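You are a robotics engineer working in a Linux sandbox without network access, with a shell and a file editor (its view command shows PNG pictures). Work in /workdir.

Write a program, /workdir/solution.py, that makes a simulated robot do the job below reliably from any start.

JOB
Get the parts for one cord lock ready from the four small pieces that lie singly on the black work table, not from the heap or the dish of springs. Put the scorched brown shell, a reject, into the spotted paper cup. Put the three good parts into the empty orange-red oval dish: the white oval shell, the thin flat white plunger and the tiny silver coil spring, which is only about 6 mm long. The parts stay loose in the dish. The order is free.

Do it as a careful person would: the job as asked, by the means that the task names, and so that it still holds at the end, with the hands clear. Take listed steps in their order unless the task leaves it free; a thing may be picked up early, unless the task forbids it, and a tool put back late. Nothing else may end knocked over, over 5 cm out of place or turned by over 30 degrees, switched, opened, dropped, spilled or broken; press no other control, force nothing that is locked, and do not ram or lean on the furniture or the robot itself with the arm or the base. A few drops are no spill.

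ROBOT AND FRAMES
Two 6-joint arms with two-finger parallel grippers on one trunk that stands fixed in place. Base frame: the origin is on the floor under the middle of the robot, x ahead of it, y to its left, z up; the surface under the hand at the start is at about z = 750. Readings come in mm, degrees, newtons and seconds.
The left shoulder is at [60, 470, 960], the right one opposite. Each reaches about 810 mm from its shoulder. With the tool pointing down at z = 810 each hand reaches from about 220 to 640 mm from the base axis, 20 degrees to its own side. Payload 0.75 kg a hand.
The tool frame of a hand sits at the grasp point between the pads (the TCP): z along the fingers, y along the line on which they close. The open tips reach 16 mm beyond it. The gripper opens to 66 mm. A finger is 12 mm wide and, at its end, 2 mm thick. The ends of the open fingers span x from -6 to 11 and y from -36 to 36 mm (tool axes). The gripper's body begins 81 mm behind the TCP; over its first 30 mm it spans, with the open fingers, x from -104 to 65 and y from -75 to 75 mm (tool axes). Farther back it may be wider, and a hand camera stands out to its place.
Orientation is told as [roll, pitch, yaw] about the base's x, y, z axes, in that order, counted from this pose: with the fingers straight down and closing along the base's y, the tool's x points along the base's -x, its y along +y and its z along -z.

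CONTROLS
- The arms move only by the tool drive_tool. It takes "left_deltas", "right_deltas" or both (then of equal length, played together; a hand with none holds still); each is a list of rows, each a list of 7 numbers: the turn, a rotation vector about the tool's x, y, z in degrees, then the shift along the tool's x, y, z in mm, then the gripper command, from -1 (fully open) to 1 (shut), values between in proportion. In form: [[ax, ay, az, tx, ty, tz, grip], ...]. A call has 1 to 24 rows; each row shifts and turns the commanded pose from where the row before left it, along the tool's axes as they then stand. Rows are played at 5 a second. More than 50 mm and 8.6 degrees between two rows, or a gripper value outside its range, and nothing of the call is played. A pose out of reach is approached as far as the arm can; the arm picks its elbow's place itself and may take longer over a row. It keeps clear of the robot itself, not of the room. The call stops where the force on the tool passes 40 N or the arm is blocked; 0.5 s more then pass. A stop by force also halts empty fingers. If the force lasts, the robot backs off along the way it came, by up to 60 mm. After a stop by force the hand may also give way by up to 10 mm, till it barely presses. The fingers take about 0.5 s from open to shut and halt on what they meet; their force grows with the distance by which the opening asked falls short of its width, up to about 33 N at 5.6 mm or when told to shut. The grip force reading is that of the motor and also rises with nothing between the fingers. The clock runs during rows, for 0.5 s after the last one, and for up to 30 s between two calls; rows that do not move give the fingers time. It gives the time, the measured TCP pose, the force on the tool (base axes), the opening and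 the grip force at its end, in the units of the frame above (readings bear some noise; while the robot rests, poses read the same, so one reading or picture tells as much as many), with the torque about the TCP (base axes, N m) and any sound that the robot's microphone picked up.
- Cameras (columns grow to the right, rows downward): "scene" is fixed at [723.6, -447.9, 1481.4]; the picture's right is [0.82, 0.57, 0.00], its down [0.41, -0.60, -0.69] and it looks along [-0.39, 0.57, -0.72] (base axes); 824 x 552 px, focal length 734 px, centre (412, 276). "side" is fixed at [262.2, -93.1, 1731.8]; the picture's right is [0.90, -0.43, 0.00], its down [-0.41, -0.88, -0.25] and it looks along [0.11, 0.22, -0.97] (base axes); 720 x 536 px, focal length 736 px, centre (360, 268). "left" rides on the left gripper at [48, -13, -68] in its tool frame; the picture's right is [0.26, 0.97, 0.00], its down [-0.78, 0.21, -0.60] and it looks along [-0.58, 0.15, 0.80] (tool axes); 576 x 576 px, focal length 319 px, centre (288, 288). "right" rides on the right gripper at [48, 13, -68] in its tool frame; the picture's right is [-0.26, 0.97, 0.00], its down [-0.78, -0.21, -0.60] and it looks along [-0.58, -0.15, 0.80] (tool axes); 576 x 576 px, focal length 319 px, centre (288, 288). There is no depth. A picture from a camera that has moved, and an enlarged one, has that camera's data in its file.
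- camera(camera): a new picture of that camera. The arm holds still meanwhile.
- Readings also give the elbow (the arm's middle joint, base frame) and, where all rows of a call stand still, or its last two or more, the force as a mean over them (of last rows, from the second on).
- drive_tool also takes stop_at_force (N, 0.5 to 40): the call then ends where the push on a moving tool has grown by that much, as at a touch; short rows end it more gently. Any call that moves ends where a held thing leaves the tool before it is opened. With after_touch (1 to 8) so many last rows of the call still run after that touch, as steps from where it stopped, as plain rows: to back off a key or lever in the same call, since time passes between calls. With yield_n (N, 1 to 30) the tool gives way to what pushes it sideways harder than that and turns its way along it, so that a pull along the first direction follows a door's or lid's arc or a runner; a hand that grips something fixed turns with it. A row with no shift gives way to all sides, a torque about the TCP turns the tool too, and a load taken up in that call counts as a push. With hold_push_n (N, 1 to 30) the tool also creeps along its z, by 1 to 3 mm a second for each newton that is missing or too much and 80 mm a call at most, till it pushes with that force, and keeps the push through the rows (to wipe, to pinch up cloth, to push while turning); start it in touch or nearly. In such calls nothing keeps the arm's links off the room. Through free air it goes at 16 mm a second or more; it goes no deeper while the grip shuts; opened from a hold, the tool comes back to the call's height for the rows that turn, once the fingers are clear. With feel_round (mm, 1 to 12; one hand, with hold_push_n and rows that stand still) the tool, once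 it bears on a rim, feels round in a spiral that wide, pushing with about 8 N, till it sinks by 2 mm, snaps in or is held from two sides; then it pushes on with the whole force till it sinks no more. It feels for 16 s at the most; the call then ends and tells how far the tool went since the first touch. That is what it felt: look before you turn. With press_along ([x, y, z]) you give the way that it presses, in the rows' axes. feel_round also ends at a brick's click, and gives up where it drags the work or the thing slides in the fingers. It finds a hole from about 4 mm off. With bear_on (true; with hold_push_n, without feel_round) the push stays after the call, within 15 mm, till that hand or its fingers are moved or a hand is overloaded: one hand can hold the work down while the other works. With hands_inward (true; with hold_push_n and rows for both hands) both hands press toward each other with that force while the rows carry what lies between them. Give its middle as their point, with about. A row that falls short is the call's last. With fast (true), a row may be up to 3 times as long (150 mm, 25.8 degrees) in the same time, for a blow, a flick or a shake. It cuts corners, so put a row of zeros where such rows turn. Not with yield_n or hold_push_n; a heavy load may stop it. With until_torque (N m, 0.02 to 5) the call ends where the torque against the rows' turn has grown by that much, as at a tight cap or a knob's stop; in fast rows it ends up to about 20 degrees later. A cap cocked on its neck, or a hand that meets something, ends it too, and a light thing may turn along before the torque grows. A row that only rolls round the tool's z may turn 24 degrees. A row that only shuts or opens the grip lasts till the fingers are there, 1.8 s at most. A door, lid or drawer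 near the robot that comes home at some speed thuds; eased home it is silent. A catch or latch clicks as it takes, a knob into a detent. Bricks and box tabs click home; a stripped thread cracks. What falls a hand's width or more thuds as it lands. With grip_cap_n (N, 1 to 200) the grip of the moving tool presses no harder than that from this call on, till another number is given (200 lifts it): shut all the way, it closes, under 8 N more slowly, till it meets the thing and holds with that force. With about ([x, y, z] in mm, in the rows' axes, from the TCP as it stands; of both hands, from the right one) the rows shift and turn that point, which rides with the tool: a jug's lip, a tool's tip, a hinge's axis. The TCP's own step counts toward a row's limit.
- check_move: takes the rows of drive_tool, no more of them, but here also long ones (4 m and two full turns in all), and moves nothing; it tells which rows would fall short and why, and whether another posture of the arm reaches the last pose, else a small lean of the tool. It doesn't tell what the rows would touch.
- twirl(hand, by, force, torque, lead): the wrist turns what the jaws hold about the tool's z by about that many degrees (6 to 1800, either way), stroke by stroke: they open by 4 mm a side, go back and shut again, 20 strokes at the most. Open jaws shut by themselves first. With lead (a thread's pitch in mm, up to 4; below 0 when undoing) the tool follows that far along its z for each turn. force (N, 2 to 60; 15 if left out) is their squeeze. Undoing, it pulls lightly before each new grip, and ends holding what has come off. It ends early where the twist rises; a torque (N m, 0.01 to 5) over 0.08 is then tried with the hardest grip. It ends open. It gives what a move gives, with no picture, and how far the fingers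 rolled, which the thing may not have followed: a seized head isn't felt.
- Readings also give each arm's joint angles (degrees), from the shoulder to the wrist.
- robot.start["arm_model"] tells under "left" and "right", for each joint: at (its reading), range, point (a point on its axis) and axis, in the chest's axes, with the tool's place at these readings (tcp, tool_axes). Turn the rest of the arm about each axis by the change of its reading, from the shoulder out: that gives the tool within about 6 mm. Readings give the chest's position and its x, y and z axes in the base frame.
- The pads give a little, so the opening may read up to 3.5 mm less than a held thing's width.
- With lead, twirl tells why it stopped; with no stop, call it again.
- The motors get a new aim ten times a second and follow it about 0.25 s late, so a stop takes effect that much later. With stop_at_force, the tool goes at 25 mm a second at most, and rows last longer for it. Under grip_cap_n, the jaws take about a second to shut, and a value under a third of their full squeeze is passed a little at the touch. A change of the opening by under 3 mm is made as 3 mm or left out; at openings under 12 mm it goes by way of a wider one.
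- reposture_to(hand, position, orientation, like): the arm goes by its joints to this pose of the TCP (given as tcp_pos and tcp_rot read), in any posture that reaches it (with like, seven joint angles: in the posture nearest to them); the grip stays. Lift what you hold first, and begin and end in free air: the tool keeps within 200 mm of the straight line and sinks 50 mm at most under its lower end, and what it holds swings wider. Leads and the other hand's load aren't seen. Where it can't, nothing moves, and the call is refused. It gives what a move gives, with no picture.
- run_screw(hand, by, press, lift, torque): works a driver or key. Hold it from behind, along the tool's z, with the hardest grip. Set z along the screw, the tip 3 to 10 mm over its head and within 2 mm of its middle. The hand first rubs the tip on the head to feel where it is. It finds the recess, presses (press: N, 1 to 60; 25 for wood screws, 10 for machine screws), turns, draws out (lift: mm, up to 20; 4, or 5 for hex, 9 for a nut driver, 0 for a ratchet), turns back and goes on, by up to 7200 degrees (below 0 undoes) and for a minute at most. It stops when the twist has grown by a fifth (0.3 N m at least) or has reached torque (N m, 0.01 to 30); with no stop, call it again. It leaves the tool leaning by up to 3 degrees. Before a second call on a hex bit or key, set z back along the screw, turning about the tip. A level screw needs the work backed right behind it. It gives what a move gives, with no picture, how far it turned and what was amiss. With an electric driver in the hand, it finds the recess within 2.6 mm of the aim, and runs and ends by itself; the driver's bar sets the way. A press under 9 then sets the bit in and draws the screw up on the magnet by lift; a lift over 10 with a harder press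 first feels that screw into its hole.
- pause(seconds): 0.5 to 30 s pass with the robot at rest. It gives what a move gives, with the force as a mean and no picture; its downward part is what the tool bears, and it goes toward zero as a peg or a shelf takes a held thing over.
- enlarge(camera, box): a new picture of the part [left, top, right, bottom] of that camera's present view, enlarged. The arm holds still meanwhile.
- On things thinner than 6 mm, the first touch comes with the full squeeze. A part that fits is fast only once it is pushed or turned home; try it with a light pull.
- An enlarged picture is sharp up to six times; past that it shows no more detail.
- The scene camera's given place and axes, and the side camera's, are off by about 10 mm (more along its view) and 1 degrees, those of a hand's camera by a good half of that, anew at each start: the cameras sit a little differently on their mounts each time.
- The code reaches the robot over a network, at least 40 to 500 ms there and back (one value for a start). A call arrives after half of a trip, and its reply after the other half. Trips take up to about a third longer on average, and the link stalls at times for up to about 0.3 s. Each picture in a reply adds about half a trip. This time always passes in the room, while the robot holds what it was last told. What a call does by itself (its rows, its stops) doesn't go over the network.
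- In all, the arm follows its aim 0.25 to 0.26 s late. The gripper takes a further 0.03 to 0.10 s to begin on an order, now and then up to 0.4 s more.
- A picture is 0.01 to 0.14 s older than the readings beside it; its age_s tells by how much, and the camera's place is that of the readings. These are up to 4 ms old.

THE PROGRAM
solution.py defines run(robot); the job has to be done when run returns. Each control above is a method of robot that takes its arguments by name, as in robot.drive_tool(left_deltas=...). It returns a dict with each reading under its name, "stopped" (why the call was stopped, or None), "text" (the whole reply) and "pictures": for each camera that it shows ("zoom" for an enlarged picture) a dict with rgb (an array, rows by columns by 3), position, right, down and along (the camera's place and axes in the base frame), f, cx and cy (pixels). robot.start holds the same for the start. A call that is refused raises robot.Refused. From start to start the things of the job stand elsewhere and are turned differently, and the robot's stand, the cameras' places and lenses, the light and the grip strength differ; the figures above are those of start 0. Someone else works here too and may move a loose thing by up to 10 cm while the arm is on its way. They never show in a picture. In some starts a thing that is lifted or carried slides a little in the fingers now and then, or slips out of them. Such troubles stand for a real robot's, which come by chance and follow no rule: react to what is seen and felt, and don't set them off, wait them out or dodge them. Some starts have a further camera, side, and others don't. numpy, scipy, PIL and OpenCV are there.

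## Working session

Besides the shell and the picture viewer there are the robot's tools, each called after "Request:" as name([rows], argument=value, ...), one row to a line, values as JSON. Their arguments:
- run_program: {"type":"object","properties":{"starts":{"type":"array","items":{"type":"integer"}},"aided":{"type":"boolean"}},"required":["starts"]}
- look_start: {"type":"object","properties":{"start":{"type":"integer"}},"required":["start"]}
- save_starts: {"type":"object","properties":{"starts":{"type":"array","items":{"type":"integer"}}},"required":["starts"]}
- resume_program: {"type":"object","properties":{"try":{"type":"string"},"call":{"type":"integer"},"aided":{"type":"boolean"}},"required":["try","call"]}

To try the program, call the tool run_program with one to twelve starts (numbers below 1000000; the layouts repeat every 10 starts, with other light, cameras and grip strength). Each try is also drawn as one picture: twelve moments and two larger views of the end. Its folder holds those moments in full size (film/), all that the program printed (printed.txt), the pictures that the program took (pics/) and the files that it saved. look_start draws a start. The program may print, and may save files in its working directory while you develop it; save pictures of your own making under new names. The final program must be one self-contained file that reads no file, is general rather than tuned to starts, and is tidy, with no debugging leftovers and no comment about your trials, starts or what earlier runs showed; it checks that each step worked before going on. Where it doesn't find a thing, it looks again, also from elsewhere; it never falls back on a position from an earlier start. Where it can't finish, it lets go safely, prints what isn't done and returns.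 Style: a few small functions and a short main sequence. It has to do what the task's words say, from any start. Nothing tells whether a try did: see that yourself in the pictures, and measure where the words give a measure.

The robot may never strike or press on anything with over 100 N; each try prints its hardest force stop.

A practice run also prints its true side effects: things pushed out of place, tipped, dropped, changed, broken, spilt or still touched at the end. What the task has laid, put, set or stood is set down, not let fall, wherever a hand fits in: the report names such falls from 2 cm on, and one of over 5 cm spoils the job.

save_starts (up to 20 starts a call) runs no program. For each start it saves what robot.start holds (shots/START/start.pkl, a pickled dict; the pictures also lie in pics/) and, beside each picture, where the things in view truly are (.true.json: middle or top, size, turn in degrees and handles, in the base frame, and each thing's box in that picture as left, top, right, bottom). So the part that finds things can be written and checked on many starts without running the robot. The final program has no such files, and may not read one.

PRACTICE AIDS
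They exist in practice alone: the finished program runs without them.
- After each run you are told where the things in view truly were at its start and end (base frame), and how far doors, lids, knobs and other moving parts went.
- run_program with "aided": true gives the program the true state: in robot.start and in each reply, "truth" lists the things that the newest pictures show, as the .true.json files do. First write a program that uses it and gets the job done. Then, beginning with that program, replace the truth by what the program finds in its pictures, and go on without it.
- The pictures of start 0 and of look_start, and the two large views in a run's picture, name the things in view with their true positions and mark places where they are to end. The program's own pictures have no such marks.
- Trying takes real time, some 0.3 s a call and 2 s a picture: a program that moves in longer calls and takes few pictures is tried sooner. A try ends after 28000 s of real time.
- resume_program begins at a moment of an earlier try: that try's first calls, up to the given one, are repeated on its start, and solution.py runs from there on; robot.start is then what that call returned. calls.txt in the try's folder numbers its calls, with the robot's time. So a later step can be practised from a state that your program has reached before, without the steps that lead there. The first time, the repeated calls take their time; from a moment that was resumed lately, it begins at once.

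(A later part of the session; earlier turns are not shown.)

```bash
cd /workdir; cat src/a_head.py src/b_vision.py
```

```text
"""Sort the four loose pieces of a cord lock: good parts into the dish, the reject into the cup.

Each arm first learns from its own camera how its readings are off. It then takes a piece under
that camera's guidance, with its fingertips on the table, and sets it down where it belongs.
Lengths are in mm, angles in degrees, places in the base frame.
"""
from collections import namedtuple
from contextlib import suppress

import cv2
import numpy as np
from numpy.linalg import inv, norm
from scipy import ndimage
from scipy.optimize import least_squares
from scipy.spatial.transform import Rotation

TABLE = 750.0
WORK_MIDDLE, WORK_HALF = np.array([440.0, 50.0]), 300.0
SHELF_EDGE, SHELF_HEIGHT, FAR_EDGE = 172.0, 83.0, 700.0
GOAL = {"shell": "dish", "plunger": "dish", "spring": "dish", "reject": "cup"}
THICKNESS = {"shell": 7.0, "plunger": 3.0, "spring": 3.0, "reject": 7.0}
DISH_AXES, DISH_HEIGHT, DISH_FLOOR = np.array([117.0, 69.0]), 27.0, 4.0
CUP_RIM, CUP_FOOT, CUP_HEIGHT = 36.0, 25.5, 75.0

UP = np.array([0.0, 0.0, 1.0])
DOWN = np.diag([-1.0, 1.0, -1.0])
TIP = np.array([3.0, 0.0, 16.0])  # the point between the finger ends, in the tool's axes
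TIP_HALF, FULL_OPENING, GRIP_FORCE = 5.5, 66.0, 11.0
TIP_TO_WRIST, ARM_LENGTH = 216.0, 610.0
CARRY_HEIGHT, OVER_CUP, TRAVEL_HEIGHT, CUP_SIGHT = 44.0, 102.0, 115.0, 160.0
BEARINGS = np.arange(0.0, 180.0, 3.0)

Piece = namedtuple("Piece", "name xy widths strength")  # widths: one for each of BEARINGS
Dish = namedtuple("Dish", "xy angle score")
Cup = namedtuple("Cup", "xy score")
Shot = namedtuple("Shot", "picture joints opening")
Plan = namedtuple("Plan", "cost arm tip aim opening")


class Trouble(Exception):
    """A step did not work out."""


# ---------------------------------------------------------------- geometry

def turn(vector):
    return Rotation.from_rotvec(vector, degrees=True).as_matrix()


def frame(axes, position):
    return np.vstack([np.column_stack([axes, position]), [0, 0, 0, 1]])


def placed(pose, points):
    return points @ pose[:3, :3].T + pose[:3, 3]


def heading(angle):
    return np.stack([np.cos(np.radians(angle)), np.sin(np.radians(angle))], -1)


def at_height(xy, height):
    """The points that lie so high over the table."""
    xy = np.asarray(xy, float)[..., :2]
    return np.concatenate([xy, np.full(xy.shape[:-1] + (1,), TABLE + height)], -1)


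def apart(a, b):
    return norm(np.asarray(a)[..., :2] - np.asarray(b)[..., :2], axis=-1)


def attitude(aim):
    """The tool's axes for an aim: (lean of the tip toward x, lean toward y, yaw)."""
    aim = np.asarray(aim, float)
    lean = np.stack([aim[..., 1], -aim[..., 0], 0 * aim[..., 0]], -1)
    return turn(lean) @ turn(aim[..., 2:] * UP) @ DOWN


def aim_of(axes):
    lean = axes[:2, 2] * np.degrees(np.arccos(min(-axes[2, 2], 1.0))) / (norm(axes[:2, 2]) + 1e-9)
    closing = attitude([*lean, 0]).T @ axes[:, 1]
    return np.array([*lean, np.degrees(np.arctan2(closing[0], closing[1]))])


def finger(opening, side, back):
    """Corners of a finger's cross-sections that far back from its end, counted from TIP."""
    return np.array([[x, side * (opening / 2 + y), -b] for b in back
                     for x in (-TIP_HALF - 0.38 * min(b, 72), TIP_HALF + 0.19 * b + 8 * (b > 60))
                     for y in (0.1 * b, min(1.8 + 0.46 * b, 28))])


def dish_radius(xy, dish):
    """1 on the dish's rim, 0 at its middle."""
    own = (xy[..., :2] - dish.xy) @ heading([dish.angle, dish.angle + 90]).T
    return norm(own / DISH_AXES, axis=-1)


# ---------------------------------------------------------------- seeing

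class View:
    """A picture with its camera's pose; `free` marks the pixels that no finger covers."""

    def __init__(self, picture, pose):
        self.rgb, self.f = np.ascontiguousarray(picture["rgb"]), picture["f"]
        self.centre = np.array([picture["cx"], picture["cy"]]) - 0.5
        self.position, self.axes = pose[:3, 3], pose[:3, :3]
        self.free = np.ones(self.rgb.shape[:2], np.uint8)

    def pixel(self, points):
        seen = (points - self.position) @ self.axes
        return self.centre + self.f * seen[..., :2] / np.maximum(seen[..., 2:], 1e-3)

    def hide(self, points, margin):
        """Mark a part of the hand, and that many degrees round it, as not free."""
        hull = cv2.convexHull(np.clip(self.pixel(points), -9000, 9000).astype(np.int32))
        cv2.fillPoly(self.free, [hull], 0)
        cv2.polylines(self.free, [hull], True, 0, int(2 * np.radians(margin) * self.f) + 1)

    def sample(self, image, points):
        """The image's values at a grid of points, and where these are in plain view."""
        uv = np.clip(self.pixel(points), -9, 9000).astype(np.float32)
        return (cv2.remap(image, uv, None, cv2.INTER_LINEAR, borderMode=cv2.BORDER_REPLICATE),
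                cv2.remap(self.free, uv, None, cv2.INTER_NEAREST) > 0)

    def from_above(self, middle, half, step, height):
        """A square of the level plane at that height: its picture, its seen part and its places."""
        xy = grid(middle, half, step)
        return (*self.sample(self.rgb, at_height(xy, height)), xy)


def camera_pose(picture):
    return frame(np.column_stack([picture[name] for name in ("right", "down", "along")]), picture["position"])


def grid(middle, half, step):
    line = np.arange(-half, half + step / 2, step)
    return np.stack(np.meshgrid(middle[0] + line, middle[1] + line, indexing="ij"), -1)


def disc(radius):
    return cv2.getStructuringElement(cv2.MORPH_ELLIPSE, (2 * max(1, round(radius)) + 1,) * 2)


def median(image, size):
    return cv2.medianBlur(np.ascontiguousarray(image), 2 * round(size / 2) + 1).astype(np.float32)


def lone_blobs(mask, seen, step, least, most):
    """The mask's patches of that area that are wholly in view: (window, patch, ring round it)."""
    count, labels, stats, _ = cv2.connectedComponentsWithStats(mask.astype(np.uint8))
    pad = round(8 / step)
    for i in range(1, count):
        left, top, width, height, area = stats[i]
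        if not least < area * step ** 2 < most or max(width, height) * step > 40:
            continue
        window = np.s_[max(top - pad, 0):top + height + pad, max(left - pad, 0):left + width + pad]
        patch = ndimage.binary_fill_holes(labels[window] == i)
        distance = ndimage.distance_transform_edt(~patch) * step
        ring = (distance > 2.5) & (distance < 7) & seen[window]
        if seen[window][distance < 0.8].all() and ring.sum() * step ** 2 > 40 and mask[window][ring].mean() < 0.15:
            yield window, patch, ring


def outline(view, xy, thickness):
    """Middle and widths of a flat thing whose silhouette covers these places, 2 mm over the table."""
    rise = view.position[2] - TABLE
    xy = view.position[:2] + (xy - view.position[:2]) * (rise - thickness / 2) / (rise - 2)
    along = xy @ heading(BEARINGS).T
    low, high = along.min(0), along.max(0)
    middle = np.linalg.lstsq(heading(BEARINGS), (low + high) / 2, rcond=None)[0]
    flank = 0.6 * thickness * np.abs(heading(BEARINGS) @ (middle - view.position[:2])) / rise
    return middle, high - low - flank


def plastic_pieces(view, rgb, seen, xy, step):
    """Shells and plungers: patches brighter or browner than what they lie on."""
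    ground = cv2.resize(median(rgb[::4, ::4], 12 / step), rgb.shape[1::-1])
    rise = cv2.GaussianBlur(rgb, (0, 0), 0.8) - ground
    bright = (rise > np.minimum(0.42 * ground + 14, 0.4 * (255 - ground) + 14)).any(-1)
    brown = (rgb[..., 2] < 0.73 * rgb[..., 0]) & (rise[..., 1] - rise[..., 2] > 14)
    mask = cv2.morphologyEx(((bright | brown) & seen).astype(np.uint8), cv2.MORPH_CLOSE, disc(1 / step))
    for window, patch, ring in lone_blobs(mask, seen, step, 100, 620):
        red, green, blue = np.median(rgb[window][patch & (mask[window] > 0)], 0)
        around = np.median(rgb[window][ring], 0)
        widths = outline(view, xy[window][patch], 5)[1]
        if red - blue > 0.27 * red and green - blue > 0.09 * red:
            name = "reject"
        elif green > around[1] + 25 and red - blue < 0.25 * red:
            name = "plunger" if widths[(widths.argmin() + 30) % 60] < 20 else "shell"
        else:
            continue
        middle, widths = outline(view, xy[window][patch], THICKNESS[name])
        fill = patch.sum() * step ** 2 / (widths.min() * widths[(widths.argmin() + 30) % 60])
        holes = (ndimage.distance_transform_edt(patch) * step > 2.5) & (rgb[window][..., 1] < 0.72 * green)
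        if 12 < widths.min() < 21.5 and 17 < widths.max() < 29 and fill > 0.6 and holes.sum() * step ** 2 > 7:
            yield Piece(name, middle, widths, 1.0)


def glitter(rgb, step):
    """From afar: how much each place stands out of its ground."""
    grey = rgb.mean(-1).astype(np.uint8)
    ground = median(grey, 9 / step)
    return cv2.GaussianBlur(np.abs(grey - ground) / (ground + 25), (0, 0), 0.7 / step)


def coils(rgb, step):
    """From near by: how strongly thin bright wires and thin dark gaps lie side by side."""
    blue = cv2.GaussianBlur(rgb[..., 2] / 133, (0, 0), 0.7)
    wires, gaps = (cv2.GaussianBlur(cv2.morphologyEx(blue, kind, disc(0.8 / step)), (0, 0), 0.7 / step)
                   for kind in (cv2.MORPH_TOPHAT, cv2.MORPH_BLACKHAT))
    return np.minimum(wires, 2.5 * gaps)


def springs(view, rgb, seen, xy, step):
    """Springs: short, glinting streaks on a smooth ground."""
    sign, widest, shortest, longest = (glitter(rgb, step), 6.5, 7, 16) if step > 0.3 else (coils(rgb, step), 3.6, 8.6, 13)
    for window, patch, ring in lone_blobs((sign > 0.045 + 1.5 * np.median(sign[seen])) & seen, seen, step, 8, 130):
        strength, calm = np.percentile(sign[window][patch], 90), np.percentile(sign[window][ring], 90) + 0.001
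        core = patch & (sign[window] > 0.4 * strength)
        middle, widths = outline(view, xy[window][core], THICKNESS["spring"])
        glint = np.percentile(rgb[window][core, 2], 97) - np.median(rgb[window][ring, 2])
        slim = 1.8 < widths.min() < widest and max(shortest, 1.6 * widths.min()) < widths.max() < longest
        if slim and strength > max(6 * calm, 0.1) and glint > 30:
            yield Piece("spring", middle, widths, strength / calm)


def find_pieces(view, middle=WORK_MIDDLE, half=WORK_HALF):
    step = float(np.clip(half / 300, 0.2, 0.5))
    rgb, seen, xy = view.from_above(middle, half, step, 2)
    seen &= apart(xy, view.position) < 1.3 * (view.position[2] - TABLE) + 100
    if not seen.any():
        return []
    rgb[~seen] = np.median(rgb[seen], 0)
    plastic = list(plastic_pieces(view, rgb, seen, xy, step))
    return plastic + [spring for spring in springs(view, rgb, seen, xy, step)
                      if all(apart(spring.xy, p.xy) > 5 + THICKNESS[p.name] for p in plastic)]


def find_dish(view):
    """The oval whose edge best parts red from the rest; the score is about the share of it that shows."""
    rgb, seen, xy = view.from_above(WORK_MIDDLE, WORK_HALF, 3, DISH_HEIGHT)
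    red, green, blue = np.moveaxis(rgb.astype(np.float32), -1, 0)
    reddish = (red > 150) & (red - green > 12 + 0.3 * (255 - red)) & (green - blue < 0.22 * red)
    fits_inside, fits_around = np.where(reddish, 1.0, -2.0 * (green < 225)) * seen, np.where(reddish, -2.0, 1.0) * seen
    best = Dish(WORK_MIDDLE, 0, 0)
    for angle in range(0, 180, 4):
        radius = dish_radius(grid((0, 0), 141, 3), Dish(np.zeros(2), angle, 0))
        bands = (radius > 0.72) & (radius < 0.97), (radius > 1.03) & (radius < 1.2)
        score = sum(cv2.filter2D(fits, -1, band / band.sum() / 2, borderType=cv2.BORDER_CONSTANT)
                    for fits, band in zip((fits_inside, fits_around), bands))
        peak = np.unravel_index(score.argmax(), score.shape)
        best = max(best, Dish(xy[peak], angle, score[peak]), key=lambda dish: dish.score)
    return best


def dish_edge(view, dish, band):
    """Rays, in the camera's axes, to where the picture darkens within that distance of the dish's rim."""
    around = heading(np.arange(0, 360, 6))
    outward = around / DISH_AXES / norm(around / DISH_AXES, axis=1, keepdims=True)
    own = (around * DISH_AXES)[:, None] + outward[:, None] * np.arange(-band, band, 0.25)[:, None]
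    points = at_height(dish.xy + own @ heading([dish.angle, dish.angle + 90]), DISH_HEIGHT)
    red, seen = view.sample(view.rgb[..., 0].astype(np.float32), points)
    fall = -ndimage.gaussian_filter1d(red, 3, order=1) * ndimage.minimum_filter1d(seen, 17, mode="constant")
    rays = (points[np.arange(len(points)), fall.argmax(1)] - view.position)[fall.max(1) > 5]
    return rays[norm(rays[:, :2], axis=1) < -1.2 * rays[:, 2]] @ view.axes


def dish_unmoved(view, dish):
    """Whether the picture is bright well inside the known rim and not red well outside it."""
    rgb, seen, xy = view.from_above(dish.xy, 170, 3, DISH_HEIGHT)
    radius, red, green = dish_radius(xy, dish), rgb[..., 0], rgb[..., 1]
    wrong = np.where(radius < 0.8, red < 130, (radius > 1.25) & (red > 150) & (green < 0.68 * red))
    return (wrong & seen).sum() * 3 ** 2 < 550


def cup_evidence(view, xy):
    """For each place of a grid: how well a cup's rim and foot there explain the picture, and how much shows."""
    pale = np.log(cv2.GaussianBlur(view.rgb[..., 1:].mean(-1).astype(np.float32), (0, 0), 0.8) + 25)
    away, hollow = xy - view.position[:2], view.sample(pale, at_height(xy, CUP_HEIGHT - 20))[0]
    total, shown = np.zeros(xy.shape[:2]), np.zeros(xy.shape[:2])

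    def across(edge, margin, height):
        (inner, seen_inner), (outer, seen_outer) = (view.sample(pale, at_height(edge + m, height)) for m in (-margin, margin))
        return inner, outer, seen_inner & seen_outer

    for out in heading(np.arange(0, 360, 10)):
        wall_shows = -(away @ out) - CUP_RIM > 0.14 * (view.position[2] - TABLE - CUP_HEIGHT)
        inner, outer, rim = across(xy + CUP_RIM * out, 2.3 * out, CUP_HEIGHT)
        rim &= wall_shows | (outer < np.log(235))  # against something white the rim does not show
        step = np.where(wall_shows, np.abs(inner - outer) / 0.2, (inner - outer) / 0.45)
        total += rim * np.clip(step, -0.3, 1) * np.clip(0.5 + 4 * (inner - hollow), 0.5, 1)
        inner, outer, foot = across(xy + CUP_FOOT * out, 3 * out, 0)
        total += foot * wall_shows * np.clip((inner - outer) / 0.45, -0.3, 1)
        shown += 1.0 * rim + foot * wall_shows
    return total / 36, shown / 36


def find_cup(views, middle=WORK_MIDDLE, half=WORK_HALF, share=0.6):
    """The best place for the cup; the score is 1 at the most, and less where under that share of it shows."""
    for reach, step, tie in ((half, 2, 0), (5, 0.4, 0.03)):
        xy = grid(middle, reach, step)
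        total, shown = np.sum([cup_evidence(view, xy) for view in views], 0)
        score = total / np.maximum(shown, share * len(views) ** 0.75)
        middle = xy[score >= score.max() - tie].mean(0) if tie else xy.reshape(-1, 2)[score.argmax()]
    return Cup(middle, score.max())


def cup_unmoved(view, cup):
    """Whether no other place near by fits the cup's rim clearly better than its known one."""
    return find_cup([view], cup.xy, 0).score > max(0.85 * find_cup([view], cup.xy, 40).score, 0.3)


def brown_in_cup(view, cup):
    rgb, seen, xy = view.from_above(cup.xy, CUP_FOOT + 4, 0.5, 8)
    floor = seen & (apart(xy, cup.xy) < CUP_FOOT + 4)
    warmth = (rgb[floor][:, 0] - 1.0 * rgb[floor][:, 2]) / (rgb[floor][:, 0] + 20.0)
    return floor.any() and (warmth > np.median(warmth) + 0.16).sum() * 0.5 ** 2 > 60


def find_fingertips(view, tool, opening):
    """Pixels of the fingers' inner front corners, dark against the dish, by side; none if that is unclear."""
    xy = grid((TIP_HALF, 0), 40, 0.1)
    points = placed(tool, TIP + np.concatenate([xy, 0 * xy[..., :1]], -1))
    rgb, seen = view.sample(view.rgb, points)
    orange = (rgb[..., 0] > 150) & (rgb[..., 1] < 0.9 * rgb[..., 0]) & seen
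    if orange.mean() < 0.15:
        return {}
    rim = max(cv2.findContours(orange.astype(np.uint8), cv2.RETR_EXTERNAL, cv2.CHAIN_APPROX_SIMPLE)[0], key=cv2.contourArea)
    dish = cv2.erode(cv2.fillPoly(np.zeros(seen.shape, np.uint8), [cv2.convexHull(rim)], 1), disc(8)) > 0
    labels = ndimage.label((cv2.GaussianBlur(rgb[..., 0], (0, 0), 1) < 0.62 * np.median(rgb[orange][:, 0])) & dish)[0]
    tips = {}
    for side in (-1, 1):
        zone = (np.abs(xy[..., 0] - TIP_HALF) < 16) & (np.abs(side * xy[..., 1] - opening / 2 - 8) < 16) & (labels > 0)
        if zone.any():
            own = labels == np.bincount(labels[zone]).argmax()
            corner = np.unravel_index(np.where(own, xy[..., 0] - 0.4 * side * xy[..., 1], -99).argmax(), own.shape)
            if dish[corner[0] + 10:corner[0] + 30, corner[1]].sum() == 20:
                tips[side] = view.pixel(points[corner])
    return tips if len(tips) == 2 and norm(tips[1] - tips[-1]) > 20 else {}
```

```bash
cd /workdir; cat src/c_arm.py src/d_plan.py
```

```text
# ---------------------------------------------------------------- the arms

class Arm:
    """An arm with its hand camera. `errors`: the camera's shift and turn on its mount, the joints' offsets."""

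    def __init__(self, robot, hand):
        self.robot, self.hand, self.side = robot, hand, 1 if hand == "left" else -1
        self.model = {key: np.array(value) for key, value in robot.start["arm_model"][hand].items()}
        self.joint_points = self.model["point"] + robot.start["chest position"]
        self.shoulder = self.joint_points[1]
        self.errors, self.shift, self.grip, self.blind_margin = np.zeros(12), np.zeros(3), -1.0, 7.0
        self.note(robot.start)
        self.wide = robot.start["pictures"][hand]
        self.mount = inv(self.reading) @ camera_pose(self.wide)

    def note(self, reply):
        axes = Rotation.from_euler("xyz", reply[self.hand + "_tcp_rot"], degrees=True).as_matrix() @ DOWN
        self.reading = frame(axes, reply[self.hand + "_tcp_pos"])
        self.joints = np.array(reply[self.hand + "_joint angles"])
        self.opening, self.push = reply[self.hand + "_gripper_width"], reply[self.hand + "_force"][2]

    def correction(self, joints):
        """The rigid motion from where the hand is read to where it truly is."""
        ends = []
        for angles in (joints + np.insert(self.errors[6:], 2, 0), joints):
            ends.append(np.eye(4))
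            for point, swing in zip(self.joint_points, turn(self.model["axis"] * (angles - self.model["at"])[:, None])):
                ends[-1] = ends[-1] @ frame(swing, point - swing @ point)
        return frame(np.eye(3), self.shift) @ ends[0] @ inv(ends[1])

    @property
    def tool(self):
        return self.correction(self.joints) @ self.reading

    @property
    def tip(self):
        return placed(self.tool, TIP)

    @property
    def aim(self):
        return aim_of(self.tool[:3, :3])

    @property
    def height(self):
        """Of the lowest corner of the fingers, over the table."""
        corners = np.vstack([finger(self.opening, side, [0]) for side in (-1, 1)])
        return placed(self.tool, TIP + corners)[:, 2].min() - TABLE

    @property
    def holds(self):
        return self.grip == 1 and self.opening > 1

    def camera_on(self, tool):
        return tool @ self.mount @ frame(turn(self.errors[3:6]), self.errors[:3])

    def tool_in(self, shot):
        return self.correction(shot.joints) @ camera_pose(shot.picture) @ inv(self.mount)

    def view(self, shot):
        tool = self.tool_in(shot)
        view = View(shot.picture, self.camera_on(tool))
        for side in (-1, 1):
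            view.hide(placed(tool, TIP + finger(shot.opening, side, (0, 52, 72))), self.blind_margin)
        return view

    def shoot(self, point=None, half=0):
        """A picture from the hand; given a point, an enlarged one of the square round it."""
        if point is None:
            return Shot(self.robot.camera(camera=self.hand)["pictures"][self.hand], self.joints, self.opening)
        view, limit = View(self.wide, self.camera_on(self.tool)), len(self.wide["rgb"])
        size = int(np.clip(2.4 * half * view.f / norm(point - view.position), limit / 6, limit))
        corner = [int(c) for c in np.clip(view.pixel(point) - size / 2, 0, limit - size)]
        reply = self.robot.enlarge(camera=self.hand, box=corner + [c + size for c in corner])
        return Shot(reply["pictures"]["zoom"], self.joints, self.opening)

    def drive(self, poses, **options):
        """Shift the commanded pose as the tool would shift through these poses."""
        steps = [inv(a) @ b for a, b in zip(poses, poses[1:])]
        rows = [[*Rotation.from_matrix(s[:3, :3]).as_rotvec(degrees=True), *s[:3, 3], self.grip] for s in steps]
        for first in range(0, len(rows), 24):
            reply = self.robot.drive_tool(**{self.hand + "_deltas": np.array(rows[first:first + 24]).tolist()}, **options)
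            self.note(reply)
            if reply["stopped"]:
                raise Trouble(f"the {self.hand} arm was stopped: {reply['stopped']}")

    def step(self, tip, aim):
        """Command the whole way from the present pose to that one, in a straight line."""
        way, swing = tip - self.tip, aim - self.aim
        shares = np.linspace(0, 1, int(max(norm(way) / 28, norm(swing) / 6)) + 2)[:, None]
        axes = self.reading[:3, :3] @ self.tool[:3, :3].T @ attitude(self.aim + shares * swing)
        self.drive([frame(a, p - a @ TIP) for a, p in zip(axes, shares * way)])

    def go(self, tip, aim, within=20):
        """Take the fingertips there, making up for what the soft joints fall short."""
        for _ in range(6):
            self.step(tip, aim)
            if norm(self.tip - tip) < within:
                return

    def rise(self, height):
        if self.tip[2] < TABLE + height - 5:
            self.go(at_height(self.tip, height), self.aim, within=9)

    def travel(self, xy, aim, height=TRAVEL_HEIGHT):
        self.rise(min(height, TRAVEL_HEIGHT))
        self.go(at_height(xy, height), aim)

    def park(self):
        if apart(self.tip, (300, 420 * self.side)) > 40:
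            self.travel((300, 420 * self.side), np.zeros(3), 220)

    def set_opening(self, opening):
        self.grip = float(np.clip(1 - 2 * opening / FULL_OPENING, -1, 1))
        self.drive([self.reading] * 3, grip_cap_n=GRIP_FORCE)

    def sink(self, xy, aim, floor, gap=-np.inf):
        """Go down over that place in short steps till the hand is within that gap of the floor, or touches."""
        friction, stalls = [], 0
        for _ in range(40):
            height = self.height
            if height < floor + gap:
                return
            drop = np.clip((height - floor) / 3, 2.5, 9)
            self.step(np.append(xy, self.tip[2] - drop), aim)
            stalls = 0 if self.height < height - 0.6 * drop else stalls + 1
            if not stalls:
                friction.append(self.push)
            elif self.push > (max(np.median(friction) + 3, 9) if friction else 14) or stalls > 7:
                return self.raise_shoulder(lambda: self.push < 2.5)
        raise Trouble("the fingertips did not come to rest")

    def raise_shoulder(self, enough):
        """Move the shoulder alone: it gives way last, so in a straight rise the wrist would drag the fingers."""
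        axis = turn(self.model["axis"][0] * (self.joints[0] - self.model["at"][0])) @ -self.model["axis"][1]
        swing = turn(0.4 * axis)
        for _ in range(14):
            if not enough():
                self.drive([self.reading, frame(swing, self.shoulder - swing @ self.shoulder) @ self.reading])

    def lift_off(self):
        resting = self.joints[1]
        self.raise_shoulder(lambda: self.joints[1] < resting - 0.25)


# ---------------------------------------------------------------- choosing how to hold the hand

YAW, PITCH, ROLL = (a.ravel() for a in np.meshgrid(range(-162, 163, 6), range(-48, 61, 4), range(-24, 25, 6)))
AIMS = np.column_stack([PITCH[:, None] * heading(YAW) + ROLL[:, None] * heading(YAW + 90), YAW])
AXES = attitude(AIMS)
UPRIGHT = (PITCH / 10) ** 2 + (ROLL / 7) ** 2
BODY = np.array([[x, y, z] for x in np.linspace(-107, 62, 6) for y in np.linspace(-75, 75, 5) for z in (-97, -135, -175)]
                + [[x, y, z] for x, z in ((45, -78), (64, -88)) for y in (-25, 25)])
BODY_OVER_TIP = (AXES[:, 2] @ BODY.T).min(1)


def hand_points(opening):
    """The fingers, the hand's body and its camera's line of sight, counted from TIP."""
    fingers = [finger(opening, side, (0, 7, 14, 21, 28, 35, 42, 52, 64, 80)) for side in (-1, 1)]
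    return np.vstack([*fingers, BODY, np.linspace([0, 0, 0], [45, 0, -84], 8)])


def clearance(points, bench, ignore, into_cup=False):
    """About how far each set of points stays from the things on the bench."""
    x, height = points[..., 0], points[..., 2] - TABLE
    gaps = [np.maximum(x - SHELF_EDGE, height - SHELF_HEIGHT), (FAR_EDGE - x) / 4 + 8]
    for name, thing in bench.items():
        distance = apart(points, thing.xy)
        if name == "dish":
            radius = dish_radius(points, thing) + 1e-6
            wall = np.maximum(radius - 1, 0.62 + 0.008 * height - radius) * distance / radius
            gaps.append(np.maximum(wall, height - DISH_HEIGHT))
        elif name == "cup":
            inside = np.interp(height, (0, CUP_HEIGHT), (CUP_FOOT, CUP_RIM - 2)) - distance
            wall = np.maximum(inside, distance - CUP_RIM - 12) if into_cup else distance - CUP_RIM
            gaps.append(np.maximum(wall, height - CUP_HEIGHT))
        elif name != ignore:
            gaps.append(np.maximum(distance - thing.widths.max() / 2, height - THICKNESS[name]) + 4)
    return np.min(gaps, axis=0).min(-1)


def strain(arm, tips):
    """The cost to the arm of each attitude; infinite where it falls short, or its wrist would be straight or wound up."""
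    wrists = tips - TIP_TO_WRIST * AXES[:, :, 2] - arm.shoulder
    span, bearing = norm(wrists, axis=1), np.degrees(np.arctan2(wrists[:, 1], wrists[:, 0]))
    forearm_slope = np.arccos(np.minimum(span / ARM_LENGTH, 1)) - np.arcsin(wrists[:, 2] / span)
    finger_slope = np.arctan2(-AXES[:, 2, 2], (AXES[:, :2, 2] * heading(bearing)).sum(1))
    slack, twist = ARM_LENGTH - span, np.abs(YAW - bearing)
    cost = 0.004 * np.maximum(65 - slack, 0) ** 2 + 0.06 * np.maximum(38 - slack, 0) ** 2 + 0.01 * twist
    possible = (slack > 16) & (twist < 160) & (np.degrees(finger_slope - forearm_slope) > 15)
    return np.where(possible, cost + 0.02 * np.abs(YAW - arm.aim[2]), np.inf)


def best_plan(arm, bench, point, cost, opening, offset=(0, 0, 0), ignore=None, into_cup=False):
    """The cheapest possible attitude that has the point at `offset` from the fingertips (tool axes)."""
    tips = point - AXES @ offset
    cost = cost + strain(arm, tips)
    usable = np.flatnonzero((cost < np.inf) & (tips[:, 2] + BODY_OVER_TIP > TABLE + 10))
    usable = usable[np.argsort(cost[usable])[:2500]]
    if not len(usable):
        return Plan(np.inf, arm, point, arm.aim, opening)
    points = tips[usable, None] + hand_points(opening) @ AXES[usable].transpose(0, 2, 1)
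    gap = clearance(points, bench, ignore, into_cup)
    cost = cost[usable] + (6 * np.maximum(5 - gap, 0) ** 2 if into_cup else 0.5 * np.maximum(9 - gap, 0) ** 2)
    cost[gap < -4] = np.inf
    best = usable[cost.argmin()]
    return Plan(cost.min(), arm, tips[best], AIMS[best], opening)


def cheapest(plans):
    return min(plans, key=lambda plan: plan.cost)


def reachable(plan):
    if plan.cost == np.inf:
        raise Trouble("the place is out of reach")
    return plan


def floor_under(xy, bench):
    return DISH_FLOOR if dish_radius(xy, bench["dish"]) < 0.85 else 0.0


def plan_grasp(arm, bench, name):
    """Upright and across the piece's narrow side; the thinner the piece, the more that matters."""
    piece = bench[name]
    width = piece.widths[(YAW + 90) % 180 // 3]
    cost = (UPRIGHT + (ROLL / 3) ** 2 + 1.6 * (width - width.min())) * 7 / THICKNESS[name]
    point = at_height(piece.xy, floor_under(piece.xy, bench))
    return cheapest(best_plan(arm, bench, point, cost + 3 * (14 - slack) + 99 * (width > width.min() + extra),
                              width.min() + extra + slack, ignore=name)
                    for extra, slack in ((1.5, 14), (1.5, 9), (7, 13)))


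def plan_turn(bench, name, grasp):
    """Lay a piece that is held askew so that the same grasp would take it across its narrow side."""
    twist = (grasp.aim[2] - BEARINGS[bench[name].widths.argmin()]) % 180 - 90
    cost = norm(AIMS - aim_of(turn(twist * UP) @ attitude(grasp.aim)), axis=1)
    return cheapest(best_plan(grasp.arm, bench, grasp.tip + way * np.append(heading(bearing), 0), cost + way / 10,
                              grasp.opening, ignore=name) for way in (20, 45) for bearing in range(0, 360, 45))


def plan_release(arm, bench, name, opening):
    """On the dish's floor, each part in a place of its own, or as deep in the cup as the fingers go."""
    if name == "reject":
        return cheapest(best_plan(arm, bench, at_height(bench["cup"].xy, CUP_HEIGHT + max(-0.6 * length, 0)),
                                  0.2 * UPRIGHT + 45 + length * AXES[:, 2, 2], opening + 5,
                                  length * np.array([-0.095, 0, -1]), name, True) for length in range(-16, 45, 3))
    dish = bench["dish"]
    place = dish.xy + {"shell": 36, "spring": 0, "plunger": -36}[name] * heading(dish.angle)
    return best_plan(arm, bench, at_height(place, DISH_FLOOR), UPRIGHT, opening + 9, ignore=name)


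def plan_move(arm, bench, name):
    """The grasp, with the cost of the release added to its own."""
    grasp = plan_grasp(arm, bench, name)
    return grasp._replace(cost=grasp.cost + plan_release(arm, bench, name, bench[name].widths.min()).cost)


def above(plan, height):
    """Where the fingertips are at that height when they are drawn back along the fingers."""
    along = attitude(plan.aim)[:, 2]
    return plan.tip + along * (TABLE + height - plan.tip[2]) / along[2]
```

```bash
cd /workdir; cat src/e_look.py src/f_job.py
```

```text
# ---------------------------------------------------------------- looking round

LIKELY_ERRORS = np.array([5, 5, 10, 0.6, 0.6, 0.6, 0.8, 0.6, 0.6, 2.5, 2, 4])
SURVEY = (  # for the left arm: x and y of the place looked at, its distance from the fingertips, the yaw
    (290, 130, 190, 0), (400, 40, 180, 50), (580, 190, 210, 20), (500, 110, 200, -20), (440, 0, 170, -50),
    (380, 30, 160, -110), (285, -20, 160, -10))


def clear_way(arms, arm):
    for other in arms:
        if other is not arm:
            other.park()


def hover(arm, point, offset, cost=UPRIGHT):
    """Hold the hand high, with the point at that offset from the fingertips (tool axes)."""
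    low = np.maximum(TABLE + 100 - (point - AXES @ offset)[:, 2], 0)
    plan = reachable(best_plan(arm, {}, point, cost + low, arm.opening, offset))
    arm.travel(plan.tip, plan.aim, plan.tip[2] - TABLE)


def along_dish(dish):
    """The cost of each attitude for a look at the dish, which fits the picture best when it lies across it."""
    return UPRIGHT + 30 * heading(YAW - dish.angle)[:, 0] ** 2


def survey(arm, first=None):
    """Shots from all round the table, with the fingers out of the way; first of that place, if one is given."""
    if not arm.holds:
        arm.set_opening(FULL_OPENING)
    extra = [] if first is None else [(first[0], arm.side * first[1], 200, yaw) for yaw in (-30, 60, -120)]
    for x, y, distance, yaw in [*extra, *SURVEY]:
        point = at_height((x, arm.side * y), 0)
        if apart(point, arm.shoulder) < 800:
            hover(arm, point, (0, 0, distance), UPRIGHT + np.abs(YAW - arm.side * yaw))
            yield arm.shoot()


def fit_errors(arm, dish, shots, band, fingertips=None):
    """Choose the arm's errors so that all shots agree on the dish's rim and on the fingertips."""
    edges = [(shot, dish_edge(arm.view(shot), dish, band)) for shot in shots]

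    def off_rim(x):
        arm.errors, oval, off = x[:12], Dish(x[12:14], x[14], 0), []
        for shot, rays in edges:
            pose = arm.camera_on(arm.tool_in(shot))
            rays = rays @ pose[:3, :3].T
            points = pose[:3, 3] + rays * (TABLE + DISH_HEIGHT - pose[2, 3]) / rays[:, 2:]
            off.append(apart(points, oval.xy) * (1 - 1 / dish_radius(points, oval)))
        return np.concatenate(off)

    def misfit(x):
        off = [np.arcsinh(off_rim(x) * 8 / band) / 2, x[:12] / LIKELY_ERRORS]
        if fingertips:
            shot, found = fingertips
            view = View(shot.picture, arm.camera_on(np.eye(4)))
            off += [view.pixel(TIP + [TIP_HALF, side * shot.opening / 2, 0]) - found[side] for side in found]
        return np.concatenate(off)

    x = least_squares(misfit, [*arm.errors, *dish.xy, dish.angle], ftol=1e-4, max_nfev=30).x
    close = np.abs(off_rim(x)) < 1.5
    return Dish(x[12:14], x[14], close.sum() / max(len(close), 120))


def sight_fingertips(arm, dish):
    """Picture the fingertips with the dish behind them."""
    arm.set_opening(30)
    hover(arm, at_height(dish.xy, DISH_FLOOR), (-52, 15 * arm.side, 115), along_dish(dish))
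    shot = arm.shoot(arm.tip, 30)
    tool = arm.tool_in(shot)
    return shot, find_fingertips(View(shot.picture, arm.camera_on(tool)), tool, shot.opening)


def calibrate(arm):
    """Survey the table and learn the arm's errors from it; gives the dish and the shots."""
    for _ in range(3):
        arm.errors = np.zeros(12)
        shots = list(survey(arm))
        dish = max((find_dish(arm.view(shot)) for shot in shots), key=lambda dish: dish.score)
        for band in (45, 15, 5):
            dish = fit_errors(arm, dish, shots, band)
        if dish.score > 0.6:
            shot, found = sight_fingertips(arm, dish)
            if found:
                arm.blind_margin = 1.2
                return fit_errors(arm, dish, shots, 5, (shot, found)), shots
    raise Trouble(f"the {arm.hand} hand's camera cannot make out the dish or its own fingers")


def take_stock(arms):
    """Calibrate both arms to one frame; gives the bench: each thing as last seen, by its name."""
    bench, views = {}, []
    for arm in arms:
        clear_way(arms, arm)
        dish, shots = calibrate(arm)
        if "dish" in bench and apart(dish.xy, bench["dish"].xy) < 45:
            arm.shift[:2] = bench["dish"].xy - dish.xy
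        bench["dish"] = dish._replace(xy=dish.xy + arm.shift[:2])
        views += [arm.view(shot) for shot in shots]
    pieces = [piece for view in views for piece in find_pieces(view)]
    for name in {piece.name for piece in pieces}:
        same = [piece for piece in pieces[::-1] if piece.name == name]
        bench[name] = max(same, key=lambda p: sum(q.strength for q in same if apart(p.xy, q.xy) < 12))
    bench["cup"] = find_cup(views[-len(SURVEY):])
    return bench


def close_look(arm, name, xy, half=32):
    """That piece as an enlarged picture shows it near that place, or None."""
    view = arm.view(arm.shoot(at_height(xy, 2), half))
    return min((p for p in find_pieces(view, xy, 1.3 * half) if p.name == name),
               key=lambda p: apart(p.xy, xy), default=None)


def spot(arm, view, name):
    """That thing as this view shows it, or None."""
    if name == "dish":
        dish = find_dish(view)
        return dish if dish.score > 0.42 else None
    if name == "cup":
        cup = find_cup([view])
        return cup if cup.score > 0.72 else None
    likely = sorted((p for p in find_pieces(view) if p.name == name), key=lambda p: -p.strength)
    return next(filter(None, (close_look(arm, name, p.xy) for p in likely[:3])), None)


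def search(arms, bench, name):
    """Look for a thing from over its last known place, then from all round the table."""
    last = bench[name].xy if name in bench else WORK_MIDDLE
    for arm in sorted(arms, key=lambda arm: apart(arm.shoulder, last)):
        clear_way(arms, arm)
        for shot in survey(arm, last):
            thing = spot(arm, arm.view(shot), name)
            if thing:
                bench[name] = thing
                return
    raise Trouble(f"the {name} is nowhere to be seen")


def look_again(arm, bench, name):
    """Note where a piece is now; False if it is no longer near its last known place."""
    piece = close_look(arm, name, bench[name].xy)
    bench[name] = piece or bench[name]
    return bool(piece)


def glance_round(arm, bench):
    """Note where the dish and the cup stand, if they show at a new place near the old one."""
    view = arm.view(arm.shoot())
    for name, seen, least in (("dish", find_dish(view), 0.42), ("cup", find_cup([view], bench["cup"].xy, 120, 0.33), 0.86)):
        if seen.score > least and 15 < apart(seen.xy, bench[name].xy) < 120:
            bench[name] = seen


def look_into(arms, bench, name):
    """Hold a camera squarely over the dish or the cup and note where that stands; gives the arm and its view."""
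    for _ in range(3):
        known = bench[name]
        arm = min(arms, key=lambda arm: apart(arm.shoulder, known.xy) + (name == "dish") * abs(arm.tip[1]))
        clear_way(arms, arm)
        arm.set_opening(FULL_OPENING)
        if name == "dish":
            hover(arm, at_height(known.xy, 0), (10, 0, 170), along_dish(known))
        else:
            sight = AXES @ ([-15, 0, 150] + TIP - arm.mount[:3, 3])
            slant = norm(sight[:, :2], axis=1) / norm(sight[0])
            hover(arm, at_height(known.xy, 0), (-15, 0, 150), 0.2 * UPRIGHT + 60 * slant)
        view = arm.view(arm.shoot())
        seen = spot(arm, view, name)
        if seen:
            bench[name] = seen
            if apart(seen.xy, known.xy) < 20:
                return arm, view
        else:
            search(arms, bench, name)
    raise Trouble(f"the {name} does not show from above")


# ---------------------------------------------------------------- the job

def in_dish(bench, name):
    return name in bench and dish_radius(bench[name].xy, bench["dish"]) < 0.9


def in_place(arms, bench, name):
    """Look whether the piece lies where it belongs."""
    arm, view = look_into(arms, bench, GOAL[name])
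    if name == "reject":
        return brown_in_cup(view, bench["cup"])
    return in_dish(bench, name) and look_again(arm, bench, name) and in_dish(bench, name)


def reach_for(arms, bench, name):
    """Bring the better placed hand down round the piece; gives the plan that it followed."""
    plan = reachable(cheapest(plan_move(arm, bench, name) for arm in arms))
    arm = plan.arm
    clear_way(arms, arm)
    arm.set_opening(plan.opening)
    arm.travel(above(plan, TRAVEL_HEIGHT), plan.aim)
    glance_round(arm, bench)
    if look_again(arm, bench, name):
        plan = reachable(plan_grasp(arm, bench, name))
        arm.set_opening(plan.opening)
        arm.go(above(plan, 100), plan.aim)
        arm.go(above(plan, CARRY_HEIGHT), plan.aim, within=6)
        if look_again(arm, bench, name) and apart(bench[name].xy, plan.tip) < 10:
            arm.sink(bench[name].xy, plan.aim, floor_under(bench[name].xy, bench))
            return plan
    raise Trouble(f"the {name} is not where it was")


def take(arm, name):
    arm.set_opening(0)
    arm.lift_off()
    arm.rise(CARRY_HEIGHT)
    if not arm.holds:
        raise Trouble(f"the {name} is not in the fingers")


def carry(arm, bench, name, plan, height):
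    """Go over the plan's place at that height, or higher if something stands in the way."""
    shares = np.linspace(0, 1, 20)[:, None]
    tips = arm.tip + shares * (above(plan, height) - arm.tip)
    axes = attitude(arm.aim + shares * (plan.aim - arm.aim))
    swept = at_height(tips, height)[:, None] + hand_points(arm.opening) @ axes.transpose(0, 2, 1)
    if clearance(swept, bench, name).min() < 10:
        height = max(height, OVER_CUP)
    arm.travel(above(plan, height), plan.aim, height)


def set_down(arm, bench, plan):
    arm.sink(plan.tip[:2], plan.aim, floor_under(plan.tip, bench), gap=4)
    arm.set_opening(plan.opening)
    arm.lift_off()


def put_in_dish(arm, bench, name):
    """Set the piece down in the dish; False if the dish is not where it was."""
    plan = reachable(plan_release(arm, bench, name, arm.opening))
    carry(arm, bench, name, plan, CARRY_HEIGHT)
    if not dish_unmoved(arm.view(arm.shoot()), bench["dish"]):
        return False
    set_down(arm, bench, plan)
    return True


def put_in_cup(arm, bench, name):
    """Let the piece go deep in the cup; False if the cup is not where it was."""
    plan = reachable(plan_release(arm, bench, name, arm.opening))
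    mild = 40 / max(norm(plan.aim[:2]), 40)  # leaning more, the camera would see the cup edge-on
    carry(arm, bench, name, plan._replace(aim=plan.aim * [mild, mild, 1]), CUP_SIGHT)
    cup = find_cup([arm.view(arm.shoot())], bench["cup"].xy, 12)
    if cup.score < 0.6:
        return False
    bench["cup"] = cup
    plan = reachable(plan_release(arm, bench, name, arm.opening))
    way = [above(plan, height) for height in np.linspace(OVER_CUP, plan.tip[2] - TABLE, 7)]
    arm.go(way[0], plan.aim, within=4)
    if not cup_unmoved(arm.view(arm.shoot()), cup):
        return False
    for tip in way[1:]:
        arm.go(tip, plan.aim, within=4)
    arm.set_opening(plan.opening)
    arm.lift_off()
    for tip in way[-3::-1]:
        arm.go(tip, plan.aim, within=6)
    return True


def move(arms, bench, name, choosy):
    """Take a piece to where it belongs. Lay it back if that fails, or turned if it sits askew in the fingers."""
    rest = reach_for(arms, bench, name)
    arm = rest.arm
    try:
        take(arm, name)
        if choosy and arm.opening > bench[name].widths.min() + 1:
            turned = plan_turn(bench, name, rest)
            if turned.cost < 20:
                rest = turned
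                return
        for _ in range(3):
            if (put_in_cup if name == "reject" else put_in_dish)(arm, bench, name):
                break
            search([arm], bench, GOAL[name])
    finally:
        if arm.holds:
            carry(arm, bench, name, rest, CARRY_HEIGHT)
            set_down(arm, bench, rest)
        bench[name] = bench[name]._replace(xy=arm.tip[:2])
        arm.rise(TRAVEL_HEIGHT)


def settle(arms, bench, name):
    """Work on one piece till it is seen in its place; False if that does not come about."""
    for attempt in range(7):
        try:
            if in_place(arms, bench, name):
                return True
            if attempt or name not in bench:
                search(arms, bench, name)
            if name == "reject" or not in_dish(bench, name):
                move(arms, bench, name, choosy=attempt < 3)
        except Trouble as trouble:
            print(f"With the {name}: {trouble}.")
    return False


def run(robot):
    arms, undone = [Arm(robot, "right"), Arm(robot, "left")], list(THICKNESS)
    try:
        bench = take_stock(arms)
        for _ in range(2):  # the second round makes sure that everything has stayed in place
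            undone = [name for name in THICKNESS if not settle(arms, bench, name)]
    except (Trouble, robot.Refused) as trouble:
        print(f"Giving up: {trouble}.")
    for arm in arms:
        with suppress(Trouble, robot.Refused):
            arm.park()
    print("Not in place: " + ", ".join(undone) if undone else "All four pieces are in place.")
```

Request:
resume_program(try="014_start59", call=306, aided=true)

```text
start 59: the program ran to its end; ended at 922 s after 333 calls; force stops 0; side effects: none; picture: runs/017_start59/film.png
truly, at the start (base frame, mm): scorched reject shell middle [550.0, 30.0, 754.0], turned 90.0 degrees; spotted paper cup middle [617.0, 42.0, 788.0], turned -177.0 degrees; cord lock shell middle [370.0, 120.0, 754.0], turned -180.0 degrees; orange dish middle [430.0, -70.0, 763.0], turned 90.0 degrees; cord lock plunger middle [290.0, -110.0, 752.0], turned 0.0 degrees; bench scale tare button middle [534.0, -185.0, 769.0], slid to -0.0 (shut 0.0, open 2.0); parts scoop middle [598.0, -262.0, 771.0], turned -180.0 degrees; bench scale middle [620.0, -130.0, 759.0], turned -90.0 degrees; spring stock bag middle [572.0, -445.0, 761.0]; work lamp middle [780.0, 11.0, 978.0], turned 0.0 degrees
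truly, at the end (base frame, mm): scorched reject shell middle [596.0, -36.0, 754.0], turned -93.0 degrees; spotted paper cup middle [695.0, 9.0, 788.0], turned -176.0 degrees; cord lock shell middle [424.0, -28.0, 758.0], turned 132.0 degrees; orange dish middle [430.0, -70.0, 763.0], turned 90.0 degrees; cord lock plunger middle [428.0, -108.0, 756.0], turned 0.0 degrees; spring stock bag middle [572.0, -445.0, 761.0]; shell stock bag middle [569.0, -551.0, 766.0]; bench scale tare button middle [534.0, -185.0, 769.0], slid to -0.0 (shut 0.0, open 2.0); parts scoop middle [598.0, -262.0, 771.0], turned -180.0 degrees; plastic tub middle [605.0, -650.0, 793.0], turned 90.0 degrees; clear cup middle [705.0, -465.0, 785.0], turned 90.0 degrees
truly, parts that move: bench scale tare button slides from 0 (shut) to 2 (open) mm: -0 at the start, -0 to -0 on the way, -0 at the end; work lamp switch slides from 0 (shut) to 2 (open) mm: -0 at the start, -0 to -0 on the way, -0 at the end
With the reject: the left arm was stopped: stopped in row 2 (left hand): the held thing left the tool; the commanded pose is now the measured one.
With the reject: the reject is not where it was.
With the reject: the reject is not where it was.
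With the reject: the reject is not where it was.
With the reject: the reject is not where it was.
With the reject: the reject is not where it was.
With the reject: the reject is not where it was.
With the reject: the reject is not where it was.
All four pieces are in place.
```

```bash
cd /workdir; grep -v '^[0-9]* [0-9]*s     \(step\|lift\)' runs/017_start59/log.txt | cut -c1-220 | tail -120
```

```text
247 768s brown_in_cup cup[686.9   3.9]  s0.99 err[-8.1 -5.1] -> False cpu0.0
247 768s in_place reject -> False cpu0.6
248 770s     open r 66.0 -> 66.0 0.1 h116.1
251 777s     shot r 85
251 777s spot right reject -> None cpu0.3
254 782s     shot r 86
254 782s spot right reject -> None cpu0.3
258 791s     shot r 87
258 791s spot right reject -> None cpu0.3
260 796s     shot r 88
260 796s spot right reject -> None cpu0.3
262 799s     shot r 89
262 799s spot right reject -> None cpu0.4
264 802s     shot r 90
264 802s spot right reject -> None cpu0.3
266 804s     shot r 91
266 804s spot right reject -> None cpu0.3
268 807s     shot r 92
268 807s spot right reject -> None cpu0.3
270 810s     shot r 93
270 810s spot right reject -> None cpu0.3
272 815s     shot r 94
273 815s     shot r 95 [595.8 -43.3 752. ] 32
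273 815s close_look right reject -> None cpu0.1
273 815s spot right reject -> None cpu0.4
275 820s     open l 66.0 -> 66.0 0.0 h213.8
277 824s     shot l 96
278 824s     shot l 97 [590.  -41.9 752. ] 32
278 824s close_look left reject -> reject[590.3 -41.6] w13.9@174/19.9 s1.0 err[-5.7 -5.6] cpu0.1
278 824s spot left reject -> reject[590.3 -41.6] w13.9@174/19.9 s1.0 err[-5.7 -5.6] cpu0.4
278 824s search reject -> None cpu4.2
278 824s plan_grasp right reject -> plan right c19.7 tip[590.3 -41.6 750. ] aim[14.6 32.9 66. ] o29.4 cpu0.1
278 824s plan_release right reject 13.876852101016679 -> plan right c84.6 tip[676.7  -4.1 844.1] aim[47.7 34.4 18. ] o18.9 cpu0.1
278 824s plan_grasp left reject -> plan left c46.3 tip[590.3 -41.6 750. ] aim[ 35.7 -32.1 -42. ] o33.9 cpu0.0
278 824s plan_release left reject 13.876852101016679 -> plan left c81.0 tip[676.9  11.6 844.5] aim[ 46.3 -33.7 -24. ] o18.9 cpu0.1
280 832s     open r 29.4 -> 30.0 0.0 h216.8
282 836s     shot r 98
282 836s find_cup 120 0.33 -> cup[686.8   4.1]  s0.78 err[-8.2 -4.9] cpu0.1
283 836s     shot r 99 [590.3 -41.6 752. ] 32
283 836s close_look right reject -> None cpu0.1
283 836s reach_for reject TROUBLE the reject is not where it was
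285 841s     open l 66.0 -> 66.0 0.0 h217.2
287 846s     shot l 100
287 846s find_cup -> cup[689.5   0.9]  s0.81 err[-5.5 -8.1] cpu0.6
287 846s spot left cup -> cup[689.5   0.9]  s0.81 err[-5.5 -8.1] cpu0.6
287 846s look_into cup ->  cpu0.6
287 846s brown_in_cup cup[689.5   0.9]  s0.81 err[-5.5 -8.1] -> False cpu0.0
287 846s in_place reject -> False cpu0.6
289 853s     open r 66.0 -> 66.0 0.0 h212.1
291 857s     shot r 101
291 857s spot right reject -> None cpu0.3
293 861s     shot r 102
294 861s     shot r 103 [587.3 -36.4 752. ] 32
294 861s close_look right reject -> reject[587.4 -37.3] w13.4@87/18.2 s1.0 err[-8.6 -1.3] cpu0.1
294 861s spot right reject -> reject[587.4 -37.3] w13.4@87/18.2 s1.0 err[-8.6 -1.3] cpu0.4
294 861s search reject -> None cpu0.8
294 861s plan_grasp right reject -> plan right c23.3 tip[587.4 -37.3 750. ] aim[29.2 13.  24. ] o33.7 cpu0.1
294 861s plan_release right reject 13.390380213256956 -> plan right c86.4 tip[679.3  -7.  844.1] aim[47.7 34.4 18. ] o18.4 cpu0.1
294 861s plan_grasp left reject -> plan left c39.3 tip[587.4 -37.3 750. ] aim[ 35.7 -32.1 -42. ] o33.7 cpu0.0
294 861s plan_release left reject 13.390380213256956 -> plan left c82.7 tip[679.3   8.9 844.1] aim[ 47.7 -34.4 -18. ] o18.4 cpu0.1
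295 865s     open r 33.7 -> 34.8 0.0 h178.7
297 869s     shot r 104
297 869s find_cup 120 0.33 -> cup[686.3   1.5]  s0.74 err[-8.7 -7.5] cpu0.1
298 869s     shot r 105 [587.4 -37.3 752. ] 32
298 869s close_look right reject -> reject[593.  -37.5] w12.0@81/17.8 s1.0 err[-3.  -1.5] cpu0.1
298 869s plan_grasp right reject -> plan right c25.8 tip[593.  -37.5 750. ] aim[25.9 18.8 36. ] o32.1 cpu0.1
299 870s     open r 32.1 -> 31.7 0.1 h98.9
303 874s     shot r 106 [593.  -37.5 752. ] 32
303 874s close_look right reject -> None cpu0.1
303 874s reach_for reject TROUBLE the reject is not where it was
303 874s settle reject -> False cpu28.2
304 875s     open r 66.0 -> 65.8 0.1 h42.2
308 880s     shot r 107
308 880s spot right dish -> dish[425. -79.] 88 s0.72 err[-5. -9.] cpu0.2
308 880s look_into dish ->  cpu0.2
309 880s     shot r 108 [423.1 -35.4 752. ] 32
309 880s close_look right shell -> shell[419.  -33.3] w17.1@45/24.5 s1.0 err[-5.  -5.3] cpu0.1
309 880s in_place shell -> True cpu0.3
309 880s settle shell -> True cpu0.3
310 881s     open r 66.0 -> 65.8 0.0 h179.1
312 882s     shot r 109
312 882s spot right dish -> dish[425. -79.] 88 s0.74 err[-5. -9.] cpu0.2
312 882s look_into dish ->  cpu0.2
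313 882s     shot r 110 [ 426.7 -116.3  752. ] 32
313 882s close_look right plunger -> plunger[ 422.7 -114.3] w16.1@90/21.1 s1.0 err[-5.3 -6.3] cpu0.1
313 882s in_place plunger -> True cpu0.3
313 882s settle plunger -> True cpu0.3
314 884s     open r 66.0 -> 65.8 0.2 h171.1
316 885s     shot r 111
316 885s spot right dish -> dish[425. -79.] 88 s0.74 err[-5. -9.] cpu0.2
316 885s look_into dish ->  cpu0.2
317 885s     shot r 112 [429.3 -84.4 752. ] 32
317 885s close_look right spring -> spring[425.7 -83. ] w3.2@96/10.9 s25.2 err[-3.3 -6. ] cpu0.1
317 885s in_place spring -> True cpu0.3
317 885s settle spring -> True cpu0.3
319 890s     open l 66.0 -> 66.0 0.1 h214.7
321 895s     shot l 113
321 895s find_cup -> cup[689.8   0. ]  s0.73 err[-5.2 -9. ] cpu0.5
321 895s spot left cup -> cup[689.8   0. ]  s0.73 err[-5.2 -9. ] cpu0.5
321 895s look_into cup ->  cpu0.6
321 895s brown_in_cup cup[689.8   0. ]  s0.73 err[-5.2 -9. ] -> False cpu0.0
321 895s in_place reject -> False cpu0.6
321 895s plan_grasp right reject -> plan right c26.2 tip[593.  -37.5 750. ] aim[25.9 18.8 36. ] o32.1 cpu0.1
321 895s plan_release right reject 12.012424600819006 -> plan right c84.6 tip[679.6  -7.9 844.1] aim[47.7 34.4 18. ] o17.0 cpu0.0
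321 895s plan_grasp left reject -> plan left c42.6 tip[593.  -37.5 750. ] aim[ 35.7 -32.1 -42. ] o32.1 cpu0.0
321 895s plan_release left reject 12.012424600819006 -> plan left c87.1 tip[679.6   7.9 844.1] aim[ 47.7 -34.4 -18. ] o17.0 cpu0.0
323 904s     open r 32.1 -> 31.7 0.1 h223.6
325 908s     shot r 114
325 908s find_cup 120 0.33 -> cup[686.7   2.4]  s0.71 err[-8.3 -6.6] cpu0.1
326 908s     shot r 115 [593.  -37.5 752. ] 32
326 908s close_look right reject -> None cpu0.1
326 908s reach_for reject TROUBLE the reject is not where it was
327 910s     open r 66.0 -> 65.8 0.1 h108.2
330 916s     shot r 116
330 916s find_cup -> cup[686.4   4.6]  s1.00 err[-8.6 -4.4] cpu0.6
330 916s spot right cup -> cup[686.4   4.6]  s1.00 err[-8.6 -4.4] cpu0.6
330 916s look_into cup ->  cpu0.6
330 916s brown_in_cup cup[686.4   4.6]  s1.00 err[-8.6 -4.4] -> True cpu0.0
330 916s in_place reject -> True cpu0.6
330 916s settle reject -> True cpu1.8
```

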